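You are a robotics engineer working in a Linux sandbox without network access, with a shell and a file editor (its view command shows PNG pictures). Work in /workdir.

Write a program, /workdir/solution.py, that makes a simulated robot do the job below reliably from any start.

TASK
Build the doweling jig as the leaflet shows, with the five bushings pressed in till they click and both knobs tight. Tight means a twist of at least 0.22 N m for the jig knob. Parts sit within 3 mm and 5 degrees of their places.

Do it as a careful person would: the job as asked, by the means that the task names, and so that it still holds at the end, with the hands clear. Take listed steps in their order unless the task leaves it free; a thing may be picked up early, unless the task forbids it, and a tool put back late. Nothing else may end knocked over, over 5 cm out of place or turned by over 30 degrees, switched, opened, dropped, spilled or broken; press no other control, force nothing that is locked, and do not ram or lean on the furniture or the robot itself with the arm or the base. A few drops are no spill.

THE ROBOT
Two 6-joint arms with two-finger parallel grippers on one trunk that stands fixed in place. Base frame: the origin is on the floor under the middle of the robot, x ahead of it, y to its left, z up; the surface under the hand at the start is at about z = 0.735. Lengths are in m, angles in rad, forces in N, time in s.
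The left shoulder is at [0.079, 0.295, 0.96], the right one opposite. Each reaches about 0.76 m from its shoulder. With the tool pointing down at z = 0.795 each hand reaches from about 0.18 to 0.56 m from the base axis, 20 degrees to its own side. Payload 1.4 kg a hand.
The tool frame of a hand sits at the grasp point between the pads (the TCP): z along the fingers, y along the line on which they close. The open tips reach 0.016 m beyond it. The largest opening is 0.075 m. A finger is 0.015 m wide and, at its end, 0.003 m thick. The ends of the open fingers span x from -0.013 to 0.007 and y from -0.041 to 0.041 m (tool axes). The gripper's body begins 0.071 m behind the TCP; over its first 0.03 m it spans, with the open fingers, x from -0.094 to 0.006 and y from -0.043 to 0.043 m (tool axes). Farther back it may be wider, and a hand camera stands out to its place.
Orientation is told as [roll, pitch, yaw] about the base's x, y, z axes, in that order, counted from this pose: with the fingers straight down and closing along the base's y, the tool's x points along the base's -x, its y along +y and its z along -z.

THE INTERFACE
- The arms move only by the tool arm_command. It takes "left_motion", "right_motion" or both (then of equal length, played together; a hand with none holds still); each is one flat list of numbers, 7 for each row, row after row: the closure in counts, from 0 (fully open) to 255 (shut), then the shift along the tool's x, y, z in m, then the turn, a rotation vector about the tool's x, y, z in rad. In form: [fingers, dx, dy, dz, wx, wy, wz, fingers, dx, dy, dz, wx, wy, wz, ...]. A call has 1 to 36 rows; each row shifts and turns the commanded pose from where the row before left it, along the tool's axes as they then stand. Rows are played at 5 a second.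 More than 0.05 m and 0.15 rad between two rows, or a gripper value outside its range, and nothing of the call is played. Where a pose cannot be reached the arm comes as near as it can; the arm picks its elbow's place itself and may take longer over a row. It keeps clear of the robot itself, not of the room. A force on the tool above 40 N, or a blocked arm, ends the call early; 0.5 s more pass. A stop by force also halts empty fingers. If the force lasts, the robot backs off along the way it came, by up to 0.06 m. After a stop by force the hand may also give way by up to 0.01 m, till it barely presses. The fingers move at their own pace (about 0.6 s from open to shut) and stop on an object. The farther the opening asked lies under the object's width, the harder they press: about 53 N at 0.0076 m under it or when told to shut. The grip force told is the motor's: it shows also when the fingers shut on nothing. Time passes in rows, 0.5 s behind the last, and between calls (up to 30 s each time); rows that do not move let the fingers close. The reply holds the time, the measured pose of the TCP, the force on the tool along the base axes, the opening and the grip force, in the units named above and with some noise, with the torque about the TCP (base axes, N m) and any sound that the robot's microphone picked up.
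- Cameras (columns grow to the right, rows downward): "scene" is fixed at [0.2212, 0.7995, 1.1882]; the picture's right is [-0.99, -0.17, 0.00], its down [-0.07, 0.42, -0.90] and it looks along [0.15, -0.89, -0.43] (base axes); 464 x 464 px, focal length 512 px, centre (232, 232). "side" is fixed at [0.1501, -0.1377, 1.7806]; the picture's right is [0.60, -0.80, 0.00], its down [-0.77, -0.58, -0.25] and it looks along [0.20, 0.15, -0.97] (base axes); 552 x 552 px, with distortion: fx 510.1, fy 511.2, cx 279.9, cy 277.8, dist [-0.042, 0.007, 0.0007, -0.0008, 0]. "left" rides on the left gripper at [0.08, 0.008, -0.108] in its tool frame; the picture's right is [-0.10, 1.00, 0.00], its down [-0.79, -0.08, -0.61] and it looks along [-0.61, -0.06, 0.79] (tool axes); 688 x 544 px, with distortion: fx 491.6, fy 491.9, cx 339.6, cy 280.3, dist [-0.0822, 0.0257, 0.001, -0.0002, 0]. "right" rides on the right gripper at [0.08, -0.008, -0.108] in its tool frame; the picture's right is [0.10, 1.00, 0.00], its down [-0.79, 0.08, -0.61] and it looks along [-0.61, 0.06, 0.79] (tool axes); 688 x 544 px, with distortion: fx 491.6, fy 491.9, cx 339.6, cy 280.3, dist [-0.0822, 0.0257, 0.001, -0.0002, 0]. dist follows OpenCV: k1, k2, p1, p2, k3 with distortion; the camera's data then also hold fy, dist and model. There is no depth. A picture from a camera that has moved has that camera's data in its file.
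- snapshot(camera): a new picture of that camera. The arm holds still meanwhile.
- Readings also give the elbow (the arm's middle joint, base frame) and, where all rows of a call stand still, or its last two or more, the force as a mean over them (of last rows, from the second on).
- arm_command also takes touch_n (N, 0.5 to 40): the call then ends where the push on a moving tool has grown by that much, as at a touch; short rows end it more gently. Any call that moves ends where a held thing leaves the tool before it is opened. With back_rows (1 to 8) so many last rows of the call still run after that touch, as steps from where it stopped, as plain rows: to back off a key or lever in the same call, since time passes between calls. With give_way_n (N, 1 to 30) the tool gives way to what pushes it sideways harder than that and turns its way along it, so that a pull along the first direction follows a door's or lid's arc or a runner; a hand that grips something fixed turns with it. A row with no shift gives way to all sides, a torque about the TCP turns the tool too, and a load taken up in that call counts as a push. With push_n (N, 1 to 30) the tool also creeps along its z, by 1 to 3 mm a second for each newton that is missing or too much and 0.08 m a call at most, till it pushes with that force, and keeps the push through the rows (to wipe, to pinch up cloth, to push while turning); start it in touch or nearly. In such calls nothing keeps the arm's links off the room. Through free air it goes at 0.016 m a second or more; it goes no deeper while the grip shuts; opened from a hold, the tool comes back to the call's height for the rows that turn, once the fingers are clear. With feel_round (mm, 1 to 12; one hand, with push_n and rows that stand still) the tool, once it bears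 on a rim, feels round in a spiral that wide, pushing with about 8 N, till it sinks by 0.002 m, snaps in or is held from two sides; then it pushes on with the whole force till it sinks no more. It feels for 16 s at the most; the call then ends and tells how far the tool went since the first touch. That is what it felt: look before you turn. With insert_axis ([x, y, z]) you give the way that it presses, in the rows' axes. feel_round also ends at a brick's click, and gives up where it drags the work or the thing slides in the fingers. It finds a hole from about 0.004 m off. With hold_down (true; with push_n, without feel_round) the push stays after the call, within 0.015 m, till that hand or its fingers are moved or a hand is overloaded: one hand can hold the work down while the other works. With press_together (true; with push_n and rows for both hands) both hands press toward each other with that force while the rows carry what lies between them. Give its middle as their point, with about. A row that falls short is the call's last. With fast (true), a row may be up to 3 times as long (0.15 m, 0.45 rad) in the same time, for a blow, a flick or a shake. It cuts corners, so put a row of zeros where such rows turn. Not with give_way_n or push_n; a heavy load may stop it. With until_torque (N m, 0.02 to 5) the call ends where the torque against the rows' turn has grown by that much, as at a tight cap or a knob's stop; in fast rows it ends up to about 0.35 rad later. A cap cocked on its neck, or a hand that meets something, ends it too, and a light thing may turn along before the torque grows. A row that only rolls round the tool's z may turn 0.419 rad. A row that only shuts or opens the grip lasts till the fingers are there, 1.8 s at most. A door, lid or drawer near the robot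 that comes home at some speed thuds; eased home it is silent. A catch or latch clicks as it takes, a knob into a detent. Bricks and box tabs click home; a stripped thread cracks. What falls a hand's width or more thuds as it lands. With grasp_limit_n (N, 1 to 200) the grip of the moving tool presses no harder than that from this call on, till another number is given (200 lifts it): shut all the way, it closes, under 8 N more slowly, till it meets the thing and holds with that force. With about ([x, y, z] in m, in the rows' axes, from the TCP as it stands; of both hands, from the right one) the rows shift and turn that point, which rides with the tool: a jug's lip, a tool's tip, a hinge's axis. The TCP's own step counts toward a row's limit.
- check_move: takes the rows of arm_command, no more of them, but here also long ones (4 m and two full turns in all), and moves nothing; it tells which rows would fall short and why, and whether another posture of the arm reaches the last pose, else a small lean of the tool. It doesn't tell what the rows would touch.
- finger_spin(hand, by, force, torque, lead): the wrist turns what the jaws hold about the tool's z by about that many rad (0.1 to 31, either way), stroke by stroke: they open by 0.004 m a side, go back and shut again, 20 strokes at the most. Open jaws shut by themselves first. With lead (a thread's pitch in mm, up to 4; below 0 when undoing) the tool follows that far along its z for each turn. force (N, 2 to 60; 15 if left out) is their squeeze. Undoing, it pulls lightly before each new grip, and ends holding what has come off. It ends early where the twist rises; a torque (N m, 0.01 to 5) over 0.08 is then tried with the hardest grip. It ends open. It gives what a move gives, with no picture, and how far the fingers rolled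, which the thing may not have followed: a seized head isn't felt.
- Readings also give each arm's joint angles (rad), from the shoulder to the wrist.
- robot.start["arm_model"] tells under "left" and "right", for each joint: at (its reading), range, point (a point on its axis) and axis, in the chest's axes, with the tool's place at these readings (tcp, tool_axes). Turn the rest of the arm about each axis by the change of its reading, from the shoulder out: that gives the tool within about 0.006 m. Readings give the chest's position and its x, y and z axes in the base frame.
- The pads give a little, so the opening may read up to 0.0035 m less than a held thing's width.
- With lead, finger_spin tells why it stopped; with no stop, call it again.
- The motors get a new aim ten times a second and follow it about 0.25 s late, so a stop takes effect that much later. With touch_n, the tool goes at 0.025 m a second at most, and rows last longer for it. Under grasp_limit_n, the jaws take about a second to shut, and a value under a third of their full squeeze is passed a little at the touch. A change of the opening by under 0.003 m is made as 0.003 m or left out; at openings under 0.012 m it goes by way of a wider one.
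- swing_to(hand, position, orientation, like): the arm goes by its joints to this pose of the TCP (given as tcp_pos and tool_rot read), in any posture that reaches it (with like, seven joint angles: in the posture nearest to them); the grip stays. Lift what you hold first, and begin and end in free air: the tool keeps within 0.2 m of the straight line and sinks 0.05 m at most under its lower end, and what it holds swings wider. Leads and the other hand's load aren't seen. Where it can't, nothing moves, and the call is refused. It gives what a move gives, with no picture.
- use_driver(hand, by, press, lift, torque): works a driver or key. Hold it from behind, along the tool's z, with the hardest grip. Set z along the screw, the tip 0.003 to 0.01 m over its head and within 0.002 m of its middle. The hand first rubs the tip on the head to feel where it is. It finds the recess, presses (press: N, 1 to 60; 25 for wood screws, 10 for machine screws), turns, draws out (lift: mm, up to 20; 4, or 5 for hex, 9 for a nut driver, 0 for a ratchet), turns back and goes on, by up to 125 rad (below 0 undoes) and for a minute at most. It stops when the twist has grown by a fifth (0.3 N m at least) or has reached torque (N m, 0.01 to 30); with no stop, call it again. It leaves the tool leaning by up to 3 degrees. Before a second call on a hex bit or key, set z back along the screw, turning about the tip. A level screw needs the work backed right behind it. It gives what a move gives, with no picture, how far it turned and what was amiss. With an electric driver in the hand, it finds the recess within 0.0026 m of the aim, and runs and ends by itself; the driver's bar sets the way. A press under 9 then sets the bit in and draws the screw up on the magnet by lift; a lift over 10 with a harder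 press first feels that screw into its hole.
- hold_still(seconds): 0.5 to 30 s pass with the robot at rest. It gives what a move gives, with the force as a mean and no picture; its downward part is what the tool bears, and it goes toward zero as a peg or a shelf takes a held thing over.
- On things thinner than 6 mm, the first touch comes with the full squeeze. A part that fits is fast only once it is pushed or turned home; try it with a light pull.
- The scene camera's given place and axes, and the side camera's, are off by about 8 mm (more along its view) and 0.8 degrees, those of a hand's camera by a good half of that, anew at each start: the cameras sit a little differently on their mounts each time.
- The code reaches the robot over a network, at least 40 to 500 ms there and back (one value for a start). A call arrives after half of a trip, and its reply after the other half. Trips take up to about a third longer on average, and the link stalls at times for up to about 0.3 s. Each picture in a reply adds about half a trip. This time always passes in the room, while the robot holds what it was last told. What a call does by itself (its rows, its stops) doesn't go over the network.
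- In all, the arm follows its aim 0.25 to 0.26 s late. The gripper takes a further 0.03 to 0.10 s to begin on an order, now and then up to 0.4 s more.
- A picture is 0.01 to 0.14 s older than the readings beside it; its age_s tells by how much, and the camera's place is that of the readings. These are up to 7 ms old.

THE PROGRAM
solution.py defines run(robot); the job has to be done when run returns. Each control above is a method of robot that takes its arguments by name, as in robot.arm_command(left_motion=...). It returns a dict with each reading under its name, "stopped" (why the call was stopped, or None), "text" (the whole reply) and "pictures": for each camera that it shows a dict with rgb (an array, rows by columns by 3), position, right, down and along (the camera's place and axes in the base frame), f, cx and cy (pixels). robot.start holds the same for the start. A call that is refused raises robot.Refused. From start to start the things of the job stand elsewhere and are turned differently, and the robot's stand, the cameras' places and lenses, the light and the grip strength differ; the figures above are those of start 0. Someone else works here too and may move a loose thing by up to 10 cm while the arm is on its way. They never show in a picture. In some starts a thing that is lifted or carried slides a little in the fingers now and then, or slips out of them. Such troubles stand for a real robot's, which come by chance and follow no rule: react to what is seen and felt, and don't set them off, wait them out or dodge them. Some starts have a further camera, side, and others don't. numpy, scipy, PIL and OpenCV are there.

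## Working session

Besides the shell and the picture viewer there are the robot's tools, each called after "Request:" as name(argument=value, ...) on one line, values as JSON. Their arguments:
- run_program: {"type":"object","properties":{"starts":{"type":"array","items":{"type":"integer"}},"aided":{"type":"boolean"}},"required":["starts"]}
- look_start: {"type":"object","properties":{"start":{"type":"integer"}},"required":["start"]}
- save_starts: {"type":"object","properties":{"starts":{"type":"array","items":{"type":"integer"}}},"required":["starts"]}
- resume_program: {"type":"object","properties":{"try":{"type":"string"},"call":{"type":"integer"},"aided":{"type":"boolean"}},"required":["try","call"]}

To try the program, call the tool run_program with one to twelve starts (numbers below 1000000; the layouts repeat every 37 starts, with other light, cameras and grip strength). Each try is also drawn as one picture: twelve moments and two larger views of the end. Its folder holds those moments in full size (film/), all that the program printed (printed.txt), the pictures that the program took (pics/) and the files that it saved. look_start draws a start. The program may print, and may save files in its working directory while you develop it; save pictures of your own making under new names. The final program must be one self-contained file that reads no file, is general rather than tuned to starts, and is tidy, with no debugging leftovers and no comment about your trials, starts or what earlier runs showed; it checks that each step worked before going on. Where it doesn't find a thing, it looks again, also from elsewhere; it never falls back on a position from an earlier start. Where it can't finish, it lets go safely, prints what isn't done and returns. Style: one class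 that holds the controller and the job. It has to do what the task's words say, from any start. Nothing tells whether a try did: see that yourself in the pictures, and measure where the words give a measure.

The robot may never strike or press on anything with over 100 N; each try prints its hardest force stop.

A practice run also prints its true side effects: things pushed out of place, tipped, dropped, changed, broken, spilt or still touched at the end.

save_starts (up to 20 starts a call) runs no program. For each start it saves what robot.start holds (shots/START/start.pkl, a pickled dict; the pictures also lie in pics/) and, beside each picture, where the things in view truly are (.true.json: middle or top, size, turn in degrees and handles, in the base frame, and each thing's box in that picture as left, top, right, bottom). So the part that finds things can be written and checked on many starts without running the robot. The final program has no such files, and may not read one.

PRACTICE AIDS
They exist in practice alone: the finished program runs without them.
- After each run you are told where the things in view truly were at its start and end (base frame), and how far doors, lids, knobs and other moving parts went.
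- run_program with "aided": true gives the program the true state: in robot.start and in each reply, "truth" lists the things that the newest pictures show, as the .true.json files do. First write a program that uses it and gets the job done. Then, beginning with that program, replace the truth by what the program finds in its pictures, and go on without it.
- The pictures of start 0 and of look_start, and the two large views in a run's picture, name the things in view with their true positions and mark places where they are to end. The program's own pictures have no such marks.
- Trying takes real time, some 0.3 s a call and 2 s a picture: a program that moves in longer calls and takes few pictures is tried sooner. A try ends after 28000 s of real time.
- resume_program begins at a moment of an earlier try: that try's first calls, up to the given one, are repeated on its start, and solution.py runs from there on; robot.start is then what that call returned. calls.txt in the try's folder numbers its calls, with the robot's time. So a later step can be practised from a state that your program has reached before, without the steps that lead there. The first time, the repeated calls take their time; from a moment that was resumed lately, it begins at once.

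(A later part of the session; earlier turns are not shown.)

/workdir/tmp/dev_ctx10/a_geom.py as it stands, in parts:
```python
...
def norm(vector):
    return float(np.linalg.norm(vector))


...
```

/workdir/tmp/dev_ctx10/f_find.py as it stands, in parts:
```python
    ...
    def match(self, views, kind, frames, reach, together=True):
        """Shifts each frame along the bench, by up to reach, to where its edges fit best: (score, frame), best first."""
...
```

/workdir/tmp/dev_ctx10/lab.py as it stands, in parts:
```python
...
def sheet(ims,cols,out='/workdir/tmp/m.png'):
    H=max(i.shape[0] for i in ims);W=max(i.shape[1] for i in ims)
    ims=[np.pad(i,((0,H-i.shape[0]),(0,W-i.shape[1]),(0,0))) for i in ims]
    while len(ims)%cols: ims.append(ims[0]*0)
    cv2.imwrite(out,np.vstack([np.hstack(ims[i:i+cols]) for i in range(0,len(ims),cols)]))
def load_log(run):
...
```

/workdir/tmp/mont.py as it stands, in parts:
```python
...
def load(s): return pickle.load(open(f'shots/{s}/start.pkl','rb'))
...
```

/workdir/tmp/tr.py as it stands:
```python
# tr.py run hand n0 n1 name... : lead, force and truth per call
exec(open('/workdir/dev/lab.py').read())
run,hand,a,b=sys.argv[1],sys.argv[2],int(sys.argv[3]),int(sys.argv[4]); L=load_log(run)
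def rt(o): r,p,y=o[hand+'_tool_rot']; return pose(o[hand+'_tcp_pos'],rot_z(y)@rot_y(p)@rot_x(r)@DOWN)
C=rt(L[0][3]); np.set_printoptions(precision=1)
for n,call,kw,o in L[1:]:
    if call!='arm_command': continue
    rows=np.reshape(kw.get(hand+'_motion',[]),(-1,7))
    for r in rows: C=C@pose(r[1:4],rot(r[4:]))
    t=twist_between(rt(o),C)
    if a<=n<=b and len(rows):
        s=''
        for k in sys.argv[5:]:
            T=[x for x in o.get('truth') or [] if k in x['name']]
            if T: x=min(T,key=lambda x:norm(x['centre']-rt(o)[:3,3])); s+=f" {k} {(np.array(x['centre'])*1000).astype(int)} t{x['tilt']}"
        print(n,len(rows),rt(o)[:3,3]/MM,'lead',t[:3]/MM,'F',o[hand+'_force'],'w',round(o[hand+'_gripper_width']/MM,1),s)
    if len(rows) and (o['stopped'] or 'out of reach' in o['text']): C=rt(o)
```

```bash
cd /workdir && export OMP_NUM_THREADS=1; sed -n 205,240p runs/022_start38/notes.txt | cut -c1-420; python3 tmp/tr.py 022_start38 left 296 326 "medium drill" | cut -c1-200
```

```text
[293 446s]   sight bar 0.84 in tool [ 0.42 -0.39 -0.53] [-0.14 -0.01 -0.09]
[293 446s]   sight large bushing 0.80 in tool [ 0.3  -0.16 -0.03] [0.   0.02 0.  ]
[297 453s]   press 8 [1.2, 0.6, 7.4] [-0.95  2.34 -1.01] lean 0
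[298 454s]   press 16 [1.2, -0.1, 16.4] [-1.09  2.21 -2.3 ] lean 0
[299 455s]   press 22 [0.6, 0.9, 19.6] [-1.26  2.01 -3.2 ] lean 0
[300 456s]   ! arm_command None ['heard: snap']
[300 456s]   press 27 [1.1, 0.4, 23.5] [-1.54  2.09 -4.7 ] lean 0
[301 458s] == checkpoint medium bushing
[301 458s] plan medium bushing left cost 6.8 stage [0.35 0.11] lean 35>45 roll 0 aslant 0 16s
[304 480s]   picked medium bushing width 42.5/20 0.1
[304 480s] MISHAP something is in the way of the left hand
[306 482s]   ! arm_command stopped in row 2 (left hand): the force on the tool passed its limit at 40 N (the readings are from after the stop); the commanded pose is now the measured one ['left hand out of reach, approached as far as the arm can: row 2 (row 2: the arm is stretched; short by 0.007 m and 0.0 rad)', 'stopped in row 2 (left hand): the force on the tool passed its limit at 40 N (the readings are from afte
[306 482s] plan medium bushing left cost 6.8 stage [0.35 0.11] lean 35>45 roll 0 aslant 0 19s
[309 502s]   sight medium bushing 0.72 in tool [ 0.31  0.61 -1.06] [-2.33  0.6  -3.45]
[309 502s]   refind medium bushing 0.6 TRUE [0.688, 0.091, 0.744] y-34.0 t79
[311 505s]   ! arm_command stopped in row 3 (left hand): the force on the tool passed its limit at 40 N (the readings are from after the stop); the commanded pose is now the measured one ['stopped in row 3 (left hand): the force on the tool passed its limit at 40 N (the readings are from after the stop); the commanded pose is now the measured one']
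[312 506s]   ! arm_command stopped in row 2 (left hand): the force on the tool passed its limit at 40 N (the readings are from after the stop); the commanded pose is now the measured one ['stopped in row 2 (left hand): the force on the tool passed its limit at 40 N (the readings are from after the stop); the commanded pose is now the measured one']
[314 508s]   ! arm_command stopped in row 2 (left hand): the force on the tool passed its limit at 40 N (the readings are from after the stop); the commanded pose is now the measured one ['left hand out of reach, approached as far as the arm can: row 1 (row 1: the arm is stretched; short by 0.007 m and 0.017 rad)', 'stopped in row 2 (left hand): the force on the tool passed its limit at 40 N (the readings are from af
[315 510s]   ! arm_command stopped in row 3 (left hand): the force on the tool passed its limit at 40 N (the readings are from after the stop); the commanded pose is now the measured one ['stopped in row 3 (left hand): the force on the tool passed its limit at 40 N (the readings are from after the stop); the commanded pose is now the measured one']
[317 512s]   ! arm_command stopped in row 1 (left hand): the force on the tool passed its limit at 40 N (the readings are from after the stop); the commanded pose is now the measured one ['left hand out of reach, approached as far as the arm can: row 1 (row 1: the arm is stretched; short by 0.005 m and 0.0 rad)', 'stopped in row 1 (left hand): the force on the tool passed its limit at 40 N (the readings are from afte
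[318 513s]   ! arm_command stopped in row 2 (left hand): the force on the tool passed its limit at 40 N (the readings are from after the stop); the commanded pose is now the measured one ['stopped in row 2 (left hand): the force on the tool passed its limit at 40 N (the readings are from after the stop); the commanded pose is now the measured one']
[319 514s]   ! arm_command stopped in row 2 (left hand): the force on the tool passed its limit at 40 N (the readings are from after the stop); the commanded pose is now the measured one ['stopped in row 2 (left hand): the force on the tool passed its limit at 40 N (the readings are from after the stop); the commanded pose is now the measured one']
[319 514s]   picked medium bushing width 28.5/20 0.1
[319 514s] MISHAP the hand did not get to the medium bushing
[321 516s] plan medium bushing left cost 6.5 stage [ 0.35 -0.  ] lean 50>30 roll 0 aslant 0 53s
[324 550s]   refind medium bushing -1.0 TRUE [0.688, 0.091, 0.744] y-34.0 t79
[324 550s]   picked medium bushing width 42.5/20 0.1
[324 550s] MISHAP the medium bushing is not where it was
[329 555s]   look_at [0.68 0.11 0.73] 0.2 ['left']
[329 555s]    sightings [0.67 0.11] [('medium', 0.67), ('medium', 0.28), ('medium', 0.26)]
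[329 555s]   sight medium bushing 0.72 in tool [-0.01 -0.02  0.07] [ 0.28 -0.    0.5 ]
[329 555s]   found medium bushing 0.67 [673.72 110.25 744.81]
[329 555s] plan medium bushing left cost 6.9 stage [ 0.35 -0.17] lean 49>30 roll 0 aslant 0 36s
[332 588s]   sight medium bushing 0.75 in tool [-0.5   0.08  1.18] [-0.99  0.11 -0.84]
[332 588s]   refind medium bushing 0.92 TRUE [0.688, 0.091, 0.744] y-34.0 t79
[338 596s]   picked medium bushing width 18.5/20 58.2
303 15 [684.1  95.6 825.4] lead [ -9.4   1.3 -14.2] F [-6.3, 1.5, 0.8] w 42.5  medium drill [688  91 744] t79
304 2 [686.7  96.6 830.4] lead [-2.6 -1.  -5. ] F [-4.3, 1.0, -0.1] w 42.5  medium drill [688  91 744] t79
305 2 [675.4 101.  807.5] lead [11.3 -4.4 22.9] F [-9.5, 2.9, -0.4] w 42.5  medium drill [688  91 744] t79
306 2 [658.  104.9 786.1] lead [28.4 -8.  74.2] F [4.2, -1.8, -0.2] w 42.5  medium drill [688  91 744] t79
307 2 [675.2  96.3 814.9] lead [-0.5  0.6 -3.7] F [6.3, -2.9, -1.4] w 42.5  medium drill [688  91 744] t79
308 3 [674.4  97.5 795.9] lead [-0.2 -0.1 -3.4] F [4.5, -1.5, -1.0] w 42.5  medium drill [688  91 744] t79
310 2 [681.8  92.1 792.7] lead [ 0.9 -1.1 -3.9] F [-19.8, 7.1, 8.3] w 28.3  medium drill [688  91 744] t79
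311 3 [679.7  93.7 789. ] lead [  4.4  -3.8 -17.6] F [0.9, -0.1, -0.6] w 28.5  medium drill [688  91 744] t79
312 2 [666.5  98.7 764.6] lead [16.8 -7.7 10.7] F [-2.3, 1.9, -1.4] w 28.5  medium drill [688  91 744] t79
313 3 [674.9  94.  767. ] lead [ 8.4 -3.   8.3] F [-17.1, 5.2, 0.7] w 28.5  medium drill [688  91 744] t79
314 2 [675.6  94.5 762.7] lead [16.  -6.5 20.8] F [-2.0, 0.3, -0.8] w 28.5  medium drill [688  91 744] t79
315 3 [676.   94.3 775.9] lead [ 7.3 -3.3 -0.6] F [0.4, -0.2, 0.8] w 28.5  medium drill [688  91 744] t79
316 2 [681.7  92.4 785.9] lead [  1.6  -1.4 -10.6] F [-29.9, 10.0, 4.4] w 28.3  medium drill [688  91 744] t79
317 2 [678.6  93.6 780.9] lead [  6.2  -4.  -16.3] F [-3.8, 1.8, 2.0] w 28.5  medium drill [688  91 744] t79
318 2 [673.6  95.1 768.6] lead [ 9.7 -4.1  6.7] F [1.5, 0.2, 1.4] w 28.5  medium drill [688  91 744] t79
319 2 [676.5  94.3 770.2] lead [ 6.8 -3.3  5.1] F [5.2, -1.8, 1.1] w 28.5  medium drill [688  91 744] t79
320 2 [674.3  94.9 766.7] lead [ 2.2 -0.6  3.5] F [4.8, -1.8, 0.4] w 28.5  medium drill [688  91 744] t79
321 2 [667.3  98.9 788.2] lead [ 9.  -4.3 11.9] F [-11.0, 3.3, -1.1] w 28.5  medium drill [688  91 744] t79
322 10 [681.1  95.5 818. ] lead [-1.2  1.8 -2.9] F [5.7, -1.7, 0.6] w 42.5  medium drill [688  91 744] t79
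323 3 [677.4  97.6 800.2] lead [ 1.3  1.5 -3.1] F [2.9, -0.8, -1.5] w 42.5  medium drill [688  91 744] t79
325 2 [673.2  97.4 796. ] lead [4.2 0.2 4.2] F [1.8, -0.6, -0.7] w 42.5  medium drill [688  91 744] t79
326 2 [674.6  97.4 822.7] lead [2.7 0.2 7.4] F [-5.3, 0.9, -0.7] w 42.5  medium drill [688  91 744] t79
```

```bash
cd /workdir && export OMP_NUM_THREADS=1; cat > tmp/bedmove.py <<'EOF'
exec(open('/workdir/dev/lab.py').read())
import re
for run in sys.argv[1:]:
    L=load_log(run); last=None; out=[]
    notes=[(int(re.match(r'\[(\d+)',l).group(1)),l) for l in open(f'/workdir/runs/{run}/notes.txt') if l.startswith('[')]
    for n,call,kw,o in L:
        T=[x for x in o.get('truth') or [] if x['name']=='jig bed']
        if T:
            c=np.r_[np.array(T[0]['centre'][:2])*1000,T[0]['yaw']]
            if last is None: last=c
            if norm(c[:2]-last[:2])>1.9 or abs(c[2]-last[2])>1.1:
                l=next((l for k,l in notes if k>=n and 'sight' not in l),'')
                out.append(f'   {n} {np.round(c-last).astype(int)} {l[:90].strip()}'); last=c
    print(run); print('\n'.join(out))
EOF
python3 tmp/bedmove.py 022_start{48,34,38,25,33,64}
```

```text
022_start48
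   645 [-4  1  2] [645 1224s]   pull True 0.3 [-1.2, 0.6, -6.5] TRUE [0.43, -0.079, 0.855] y-103.0 t0 [([0.4
   661 [-2  1  1] [662 1269s]   stroke 179/180 F0 [0.06] [(0.79, -94.0), (0.854, -104.0)]
   681 [-3  2  1] [682 1319s]   stroke 179/180 F0 [0.02] [(0.79, -93.0), (0.852, 77.0)]
   702 [-2  1  1] [703 1368s]   stroke 180/180 F0 [0.06] [(0.79, -92.0), (0.85, -103.0)]
022_start34
   621 [-3  1  1] [622 1116s]   stroke 112/114 F0 [0.04] [(0.79, -95.0), (0.851, 82.0)]
   756 [-2  0  0] [756 1346s]   pull True 0.5 [-3.5, -1.4, -7.9] TRUE [0.51, -0.248, 0.855] y147.0 t0 [([0.5
022_start38
   551 [-2  0  1] [553 939s]   stroke 179/180 F0 [0.04] [(0.79, -85.0), (0.853, -140.0)]
   671 [ 1 -1  2] [671 1152s]   pull True 1.0 [-1.6, 1.5, -5.2] TRUE [0.454, -0.322, 0.855] y-129.0 t0 [([0.
   694 [2 0 0] [694 1200s]   stroke 177/180 F0 [0.03] [(0.791, -83.0), (0.849, -115.0), (0.855, 70.0)]
   695 [-2  0  0] [700 1214s]   stroke 177/180 F0 [0.07] [(0.791, -83.0), (0.849, -115.0), (0.854, -111.0)]
   700 [2 0 0] [700 1214s]   stroke 177/180 F0 [0.07] [(0.791, -83.0), (0.849, -115.0), (0.854, -111.0)]
   726 [2 0 1] [726 1272s]   stroke 178/180 F0 [0.04] [(0.791, -82.0), (0.849, -114.0), (0.851, -99.0)]
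   742 [ 2 -1  1] [742 1304s]   stroke 178/180 F12 [0.0, 0.07, 0.0, 0.06] [(0.79, -81.0), (0.848, -113.0), (
   753 [ 3 -1  2] [753 1323s]   stroke 177/180 F12 [0.04, 0.08, 0.05, 0.02] [(0.79, -79.0), (0.848, -112.0),
022_start25
   530 [-2  0  1] [531 823s]   stroke 180/180 F0 [0.06] [(0.791, -96.0), (0.856, -107.0)]
   575 [2 1 0] [576 923s]   stroke 180/180 F0 [0.08] [(0.79, -96.0), (0.85, 72.0)]
   661 [3 0 0] [662 1059s]   stroke 90/90 F4 [0.03] [(0.79, -96.0), (0.855, -41.0), (0.848, 121.0)]
022_start33
   579 [-2 -2  1] [579 1148s]   pull True 3.3 [-3.2, -0.2, -7.3] TRUE [0.434, -0.082, 0.858] y-143.0 t1 [([0
   614 [-1  2  0] [616 1243s]   stroke 179/180 F0 [0.03] [(0.79, -96.0), (0.852, 36.0)]
022_start64
   693 [ 2 -1  1] [693 1232s]   pull True 1.5 [0.4, -0.4, -2.9] TRUE [0.516, -0.35, 0.856] y-19.0 t2 [([0.53
   695 [-2  0  0] [704 1257s]   stroke 176/180 F0 [-0.01] [(0.791, -96.0), (0.855, 167.0), (0.849, 175.0)]
   704 [2 0 0] [704 1257s]   stroke 176/180 F0 [-0.01] [(0.791, -96.0), (0.855, 167.0), (0.849, 175.0)]
```

```bash
cd /workdir; cat dev/lab.py; cat dev/b_shapes.py
```

```text
[ctx7] SHANK=17, swell nuisance, check_hold hypothesis test, rests with own grips (rest/upside_down), span obstacle; far parts (layouts 3, 28) need a drag with rolled tool (+50 mm reach)
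import sys,pickle,time,glob,os
D='/workdir/dev/'
FILES=sorted(glob.glob(D+'[a-m]_*.py'))
exec(compile(''.join(open(f).read() for f in FILES),'sol','exec'))
np.set_printoptions(precision=2,suppress=True,linewidth=170)
TRUTH=pickle.load(open('/workdir/tmp/T.pkl','rb'))
NAMES={'jig bed':'bed','jig fence':'fence','jig stop':'stop','guide bar':'bar','turned spacer':'spacer','thick jig washer':'washer','small drill bushing':'small bushing','medium drill bushing':'medium bushing','large drill bushing':'large bushing','jig knob':'knob','bushing holder':'holder'}
def fake(start): return JigBuilder(Record(start=start))
def load_view(J,l):
    h=l['hand']; J.reading=dict(J.reading); J.reading.update({h+'_tcp_pos':l['p'],h+'_tool_rot':l['rpy'],h+'_gripper_width':l['w']})
    return J.make_view(h,l['pic'])
def overlay(J,view,sc=1,parts=None,flip=True):
    im=cv2.resize(view.rgb,None,fx=sc,fy=sc,interpolation=cv2.INTER_CUBIC)[...,::-1].copy()
    for p in parts or (J.parts+[new_part('fingers',np.eye(4),view.hand)]*(view.width>0.07)):
        e=J.visible_edges(view,p)[:2]
        if len(e[0])==0: continue
        for u in trace(view,J.camera(view),J.where(p,view),*e)[1]:
            cv2.circle(im,tuple(int(k) for k in np.round((u+0.5)*sc-0.5).clip(-9,1e4)),int(sc>2),(255,0,0),-1)
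    return im[::-1,::-1].copy() if flip else im
def sheet(ims,cols,out='/workdir/tmp/m.png'):
    H=max(i.shape[0] for i in ims);W=max(i.shape[1] for i in ims)
    ims=[np.pad(i,((0,H-i.shape[0]),(0,W-i.shape[1]),(0,0))) for i in ims]
    while len(ims)%cols: ims.append(ims[0]*0)
    cv2.imwrite(out,np.vstack([np.hstack(ims[i:i+cols]) for i in range(0,len(ims),cols)]))
def load_log(run):
    out=[]; f=open(f'/workdir/runs/{run}/log.pkl','rb')
    files=sorted([g for g in glob.glob(f'/workdir/runs/{run}/pics/*.png') if g.endswith(('left.png','right.png'))],key=lambda g:(int(os.path.basename(g).split('_')[0]),g))
    while True:
        try: out.append(pickle.load(f))
        except EOFError: break
    shots=[e for e in out if e[1]=='snapshot' and e[2]['camera'] in HANDS]
    for e,g in zip(shots[::-1],files[::-1]): e[3]['pictures'][e[2]['camera']]['file']=g
    for h,g in zip(HANDS,files):
        if h in out[0][3]['pictures']: out[0][3]['pictures'][h]['file']=g
    return out
def with_rgb(o):
    o=dict(o); o['pictures']={k:dict(p,rgb=cv2.imread(p['file'])[...,::-1].copy()) for k,p in o['pictures'].items() if 'file' in p}; return o
def survey_views(run,count=12):
    L=load_log(run); J=fake(with_rgb(L[0][3])); V=[]
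    for n,name,kw,o in L[1:]:
        if name=='snapshot':
            h=kw['camera']; V.append(J.make_view(h,with_rgb(o)['pictures'][h]))
            if len(V)==count: break
        elif 'left_tcp_pos' in o: J.reading=o
    return J,V
def truth_frame(t):
    k=NAMES[t['name']]; c=np.array(t['centre']); yaw=t['yaw']*DEG
    if k=='stop': yaw+=np.pi/2
    if 'bushing' in k: return shifted(pose(axes=rot_z(yaw+np.pi))@RESTS[k][0].frame,(*c[:2],0))
    return pose((*c[:2],TABLE),rot_z(yaw))
def truth_scene(s):
    J=fake(pickle.load(open('/workdir/shots/6/start.pkl','rb')))
    for t in TRUTH[s]:
        k=NAMES.get(t['name'])
        if k=='bed': J.bed.frame=truth_frame(t)
        elif k: J.add(new_part(k,truth_frame(t)),on_bench(.001,.01))
    J.bench_area=cv2.convexHull(np.array([p.frame[:2,3] for p in J.parts],np.float32))
    J.span=min(p.frame[1,3] for p in J.parts),max(p.frame[1,3] for p in J.parts)
    return J
def load_state(run,n):
    st,v=pickle.load(open(f'/workdir/runs/{run}/view{n:03d}.pkl','rb')); J=JigBuilder.__new__(JigBuilder); vars(J).update(pickle.loads(st))
    for p in J.parts: p.shape=SHAPES.get(p.kind,p.shape)
    view=Record(**v,fields={},free=np.ones(v['rgb'].shape[:2],np.uint8),tones=develop(dict(rgb=v['rgb'],f=500,cx=0,cy=0)).tones); J.mask_gripper(view)
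    return J,view
def crop(J,view,point,half=50,sc=4,parts=None):
    c=project(view,J.camera(view),point); im=overlay(J,view,sc,parts,False) if parts!=[] else cv2.resize(view.rgb[...,::-1].copy(),None,fx=sc,fy=sc,interpolation=cv2.INTER_CUBIC)
    return cv2.getRectSubPix(im,(2*half*sc,2*half*sc),tuple(float(k) for k in np.clip(c,0,(687,543))*sc))[::-1,::-1].copy()
def unpack(item):
    J=JigBuilder.__new__(JigBuilder); vars(J).update(pickle.loads(item[0])); V=[]
    for p in J.parts: p.shape=SHAPES.get(p.kind,p.shape)
    for v in item[1]:
        view=Record(**v,fields={},free=np.ones(v['rgb'].shape[:2],np.uint8),tones=develop(dict(rgb=v['rgb'],f=500,cx=0,cy=0)).tones); J.mask_gripper(view); view.unexplained=J.unexplained(view); V.append(view)
    return J,V,item[2]
# ---------------------------------------------------------------- shapes (given in mm)


def block(length, width, bottom, top):
    return Record(kind="block", low=np.array([-length / 2, -width / 2, bottom]) * MM,
                  high=np.array([length / 2, width / 2, top]) * MM)


def drum(diameter, bottom, top, x=0, y=0, rims=(True, True), lobes=0):
    return Record(kind="drum", at=np.array([x, y]) * MM, radius=diameter / 2 * MM, bottom=bottom * MM, top=top * MM,
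                  rims=rims, lobes=lobes * MM)


def ring(diameter, z, x=0, y=0, facing=1):
    return Record(kind="ring", at=np.array([x, y]) * MM, radius=diameter / 2 * MM, z=z * MM, facing=facing)


def outline(shape, eye, step):
    """Points and tangents of the edges of a shape that face the eye, all in the shape's frame."""
    points, tangents = [], []

    def line(a, b):
        count = max(2, int(norm(b - a) / step))
        points.append(a + (np.arange(count)[:, None] + 0.5) / count * (b - a))
        tangents.append(np.tile((b - a) / norm(b - a), (count, 1)))

    for solid in shape:
        if solid.kind == "block":
            ends = np.array([solid.low, solid.high])
            faces = np.array([eye < solid.low, eye > solid.high])
            for a, b, c in (0, 1, 2), (1, 2, 0), (2, 0, 1):
                for i, j in np.ndindex(2, 2):
                    if faces[i, b] or faces[j, c]:
                        edge = ends.copy()
                        edge[:, b], edge[:, c] = ends[i, b], ends[j, c]
                        line(*edge)
            continue
        angle = np.linspace(0, 2 * np.pi, max(12, int(7 * solid.radius / step)), endpoint=False)
        out, along = np.c_[np.cos(angle), np.sin(angle), 0 * angle], np.c_[-np.sin(angle), np.cos(angle), 0 * angle]
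        if solid.kind == "ring":
            if (eye[2] - solid.z) * solid.facing > 0.2 * norm(eye - (*solid.at, solid.z)):
                points.append(out * solid.radius + (*solid.at, solid.z))
                tangents.append(along)
            continue
        radius = solid.radius + solid.lobes * np.cos(5 * angle)[:, None]
        along = along * radius - out * 5 * solid.lobes * np.sin(5 * angle)[:, None]
        rim, along = out * radius + (*solid.at, 0), along / np.linalg.norm(along, axis=1, keepdims=True)
        wall = (eye[0] - rim[:, 0]) * along[:, 1] > (eye[1] - rim[:, 1]) * along[:, 0]
        for z, cap, drawn in zip((solid.bottom, solid.top), (eye[2] < solid.bottom, eye[2] > solid.top), solid.rims):
            if drawn:
                points.append(rim[wall | cap] + z * UP)
                tangents.append(along[wall | cap])
        away = eye[:2] - solid.at
        if not solid.lobes and norm(away) > 0.25 * abs(eye[2] - solid.top) + solid.radius:
            for a in heading(away) + np.array([-1, 1]) * np.arccos(solid.radius / norm(away)):
                foot = solid.at + solid.radius * np.array([np.cos(a), np.sin(a)])
                line(np.r_[foot, solid.bottom], np.r_[foot, solid.top])
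    return np.vstack(points), np.vstack(tangents)


def edges_from(shape, eye, step):
    """The part of the outline that the shape itself does not hide, evenly spaced as the eye sees it."""
    points, tangents = outline(shape, eye, step)
    kept = np.flatnonzero(~crossed(shape, points, eye))
    sights = (points[kept] - eye) / np.linalg.norm(points[kept] - eye, axis=1, keepdims=True)
    crowd = np.exp((sights @ sights.T - 1) / (0.45 * step / norm(eye))**2).sum(1)
    kept = kept[np.diff(np.floor(np.cumsum(np.minimum(1.2 / crowd, 1))), prepend=0) > 0]
    return points[kept], tangents[kept]


def points_on(shape):
    return np.vstack([outline(shape, eye, 0.008)[0] for eye in (UP, -UP)])


def corners_of(solid):
    """Points whose hull is a block or a drum."""
    if solid.kind == "block":
        return np.array(list(product(*zip(solid.low, solid.high))))
    angle = np.arange(20) * np.pi / 10
    rim = solid.at + (solid.radius + solid.lobes * np.cos(5 * angle))[:, None] * np.c_[np.cos(angle), np.sin(angle)]
    return np.c_[np.tile(rim, (2, 1)), np.repeat((solid.bottom, solid.top), len(rim))]


def crossed(shape, points, eye, grow=-0.4 * MM):
    """Which of the lines of sight from these points to the eye pass through the shape."""
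    sight = eye - points
    sight[abs(sight) < 1e-9] = 1e-9
    hit = np.zeros(len(points), bool)
    for solid in shape:
        if solid.kind == "block":
            a, b = (solid.low - grow - points) / sight, (solid.high + grow - points) / sight
            enter, leave = np.minimum(a, b).max(1), np.maximum(a, b).min(1)
        elif solid.kind == "drum":
            a, b = (solid.bottom - grow - points[:, 2]) / sight[:, 2], (solid.top + grow - points[:, 2]) / sight[:, 2]
            off, flat = points[:, :2] - solid.at, sight[:, :2]
            square = (flat**2).sum(1)
            middle = -(off * flat).sum(1) / square
            radius = solid.radius + grow
            if solid.lobes:
                where = off + flat * b[:, None]
                radius = radius + solid.lobes * np.cos(5 * np.arctan2(where[:, 1], where[:, 0]))
            half = np.sqrt(np.maximum(middle**2 - ((off**2).sum(1) - radius**2) / square, 0))
            enter, leave = np.maximum(np.minimum(a, b), middle - half), np.minimum(np.maximum(a, b), middle + half)
        else:
            continue
        hit |= np.minimum(leave, 1) > np.maximum(enter, 0) + 1e-7
    return hit


def distance_to(shape, points):
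    """Distance from each point to the shape (negative inside)."""
    best = np.full(len(points), np.inf)
    for solid in shape:
        if solid.kind == "block":
            gap = np.maximum(solid.low - points, points - solid.high)
        elif solid.kind == "drum":
            gap = np.c_[np.hypot(*(points[:, :2] - solid.at).T) - solid.radius - solid.lobes,
                        np.maximum(solid.bottom - points[:, 2], points[:, 2] - solid.top)]
        else:
            continue
        best = np.minimum(best, np.linalg.norm(np.maximum(gap, 0), axis=1) + np.minimum(gap.max(1), 0))
    return best
```

View /workdir/start0/pics/000_side.png

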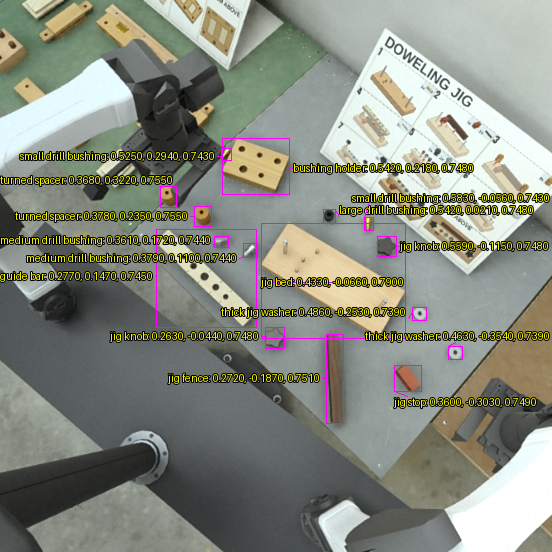

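```bash
cd /workdir && export OMP_NUM_THREADS=1; grep -l "slipped out" runs/0*/notes.txt runs/0*/printed.txt 2>/dev/null | xargs -n1 dirname | sort -u | while read d; do echo $d $(grep -h "slipped out" $d/printed.txt | sort | uniq -c | tr '\n' ' '); done; cat > tmp/slips.py <<'EOF'
exec(open('/workdir/dev/lab.py').read())
for d in sorted(glob.glob('/workdir/runs/0*')):
    run=os.path.basename(d)
    if not os.path.exists(d+'/log.pkl') or run<'013': continue
    try: L=load_log(run)
    except Exception as e: continue
    for i,(n,call,kw,o) in enumerate(L):
        if o.get('stopped') and 'left the tool' in o['stopped']:
            h='left' if 'left hand' in o['stopped'] else 'right'; p=np.array(o[h+'_tcp_pos'])
            a=L[i-1][3].get('truth') or []; b=L[min(i+2,len(L)-1)][3].get('truth') or []
            s=''
            if a:
                k=min(a,key=lambda t:norm(t['centre']-np.array(L[i-1][3][h+'_tcp_pos']))); c=[t for t in b if t['name']==k['name']]
                s=f"{k['name']} {k['centre']} -> "+str([(t['centre'],t['tilt']) for t in c])
            print(run,n,o['stopped'][:18],len(kw[h+'_motion'])//7,p,s)
EOF
python3 tmp/slips.py; ls runs/022_start32/*.jpg | tail -22 | tr '\n' ' '; ls runs/022_start32/view*.pkl | tail -22 | tr '\n' ' '
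```

```text
runs/017_start1 1 Trying again: the bar slipped out. 1 [296 495s] MISHAP the bar slipped out
runs/018_start9 1 Trying again: the spacer slipped out. 1 [87 147s] MISHAP the spacer slipped out
runs/021_start16 1 Trying again: the large bushing slipped out.
runs/022_start25 1 Trying again: the bar slipped out. 1 Trying again: the small bushing slipped out.
runs/022_start32 1 Trying again: the bar slipped out.
runs/022_start34 1 Trying again: the knob slipped out.
015_start14 298 stopped in row 23  33 [ 0.41 -0.03  0.86] jig knob [0.436, -0.03, 0.848] -> [([0.44, -0.029, 0.848], 0), ([0.342, -0.401, 0.748], 0)]
015_start14 299 stopped in row 2 ( 3 [ 0.41 -0.03  0.87] jig knob [0.44, -0.029, 0.848] -> [([0.44, -0.029, 0.848], 0), ([0.342, -0.401, 0.748], 0)]
017_start1 295 stopped in row 4 ( 26 [ 0.34 -0.12  0.89] guide bar [0.338, -0.116, 0.79] -> [([0.363, -0.108, 0.745], 0)]
018_start9 87 stopped in row 3 ( 3 [0.32 0.28 0.81] turned spacer [0.322, 0.283, 0.755] -> [([0.324, 0.283, 0.755], 0), ([0.263, 0.141, 0.755], 0)]
021_start16 360 stopped in row 1 ( 19 [0.33 0.08 0.82] large drill bushing [0.323, 0.073, 0.761] -> [([0.325, 0.059, 0.746], 79)]
022_start25 161 stopped in row 3 ( 10 [ 0.27 -0.06  0.89] guide bar [0.269, -0.05, 0.792] -> [([0.288, -0.059, 0.745], 0)]
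022_start25 209 stopped in row 1 ( 18 [0.3  0.17 0.81] small drill bushing [0.297, 0.182, 0.754] -> [([0.608, 0.191, 0.743], 79), ([0.334, 0.142, 0.743], 79)]
022_start32 182 stopped in row 5 ( 10 [ 0.28 -0.01  0.9 ] guide bar [0.258, -0.022, 0.79] -> [([0.302, -0.026, 0.754], 90)]
022_start34 726 stopped in row 3 ( 3 [ 0.64 -0.41  0.81] jig knob [0.64, -0.405, 0.748] -> [([0.53, -0.028, 0.848], 0), ([0.637, -0.404, 0.748], 0)]
runs/022_start32/v051.jpg runs/022_start32/v054.jpg runs/022_start32/v067.jpg runs/022_start32/v072.jpg runs/022_start32/v081.jpg runs/022_start32/v083.jpg runs/022_start32/v092.jpg runs/022_start32/v096.jpg runs/022_start32/v105.jpg runs/022_start32/v108.jpg runs/022_start32/v129.jpg runs/022_start32/v133.jpg runs/022_start32/v143.jpg runs/022_start32/v146.jpg runs/022_start32/v171.jpg runs/022_start32/v176.jpg runs/022_start32/v185.jpg runs/022_start32/v197.jpg runs/022_start32/v220.jpg runs/022_start32/v239.jpg runs/022_start32/v301.jpg runs/022_start32/v313.jpg runs/022_start32/view217.pkl runs/022_start32/view220.pkl runs/022_start32/view223.pkl runs/022_start32/view233.pkl runs/022_start32/view236.pkl runs/022_start32/view239.pkl runs/022_start32/view242.pkl runs/022_start32/view247.pkl runs/022_start32/view250.pkl runs/022_start32/view253.pkl runs/022_start32/view256.pkl runs/022_start32/view259.pkl runs/022_start32/view282.pkl runs/022_start32/view288.pkl runs/022_start32/view291.pkl runs/022_start32/view294.pkl runs/022_start32/view298.pkl runs/022_start32/view301.pkl runs/022_start32/view305.pkl runs/022_start32/view310.pkl runs/022_start32/view313.pkl runs/022_start32/view316.pkl 
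```

```bash
cd /workdir && export OMP_NUM_THREADS=1; cat > tmp/raw.py <<'EOF'
# raw.py run:n ... -> tmp/m.png (plain pictures, upright)
exec(open('/workdir/dev/lab.py').read())
ims=[]
for a in sys.argv[1:]:
    run,n=a.split(':'); st,v=pickle.load(open(f'/workdir/runs/{run}/view{int(n):03d}.pkl','rb')); ims.append(v['rgb'][::-1,::-1,::-1].copy())
sheet(ims,2)
EOF
python3 tmp/raw.py 022_start32:{176,185,220,301}
```

```text
(no output)
```

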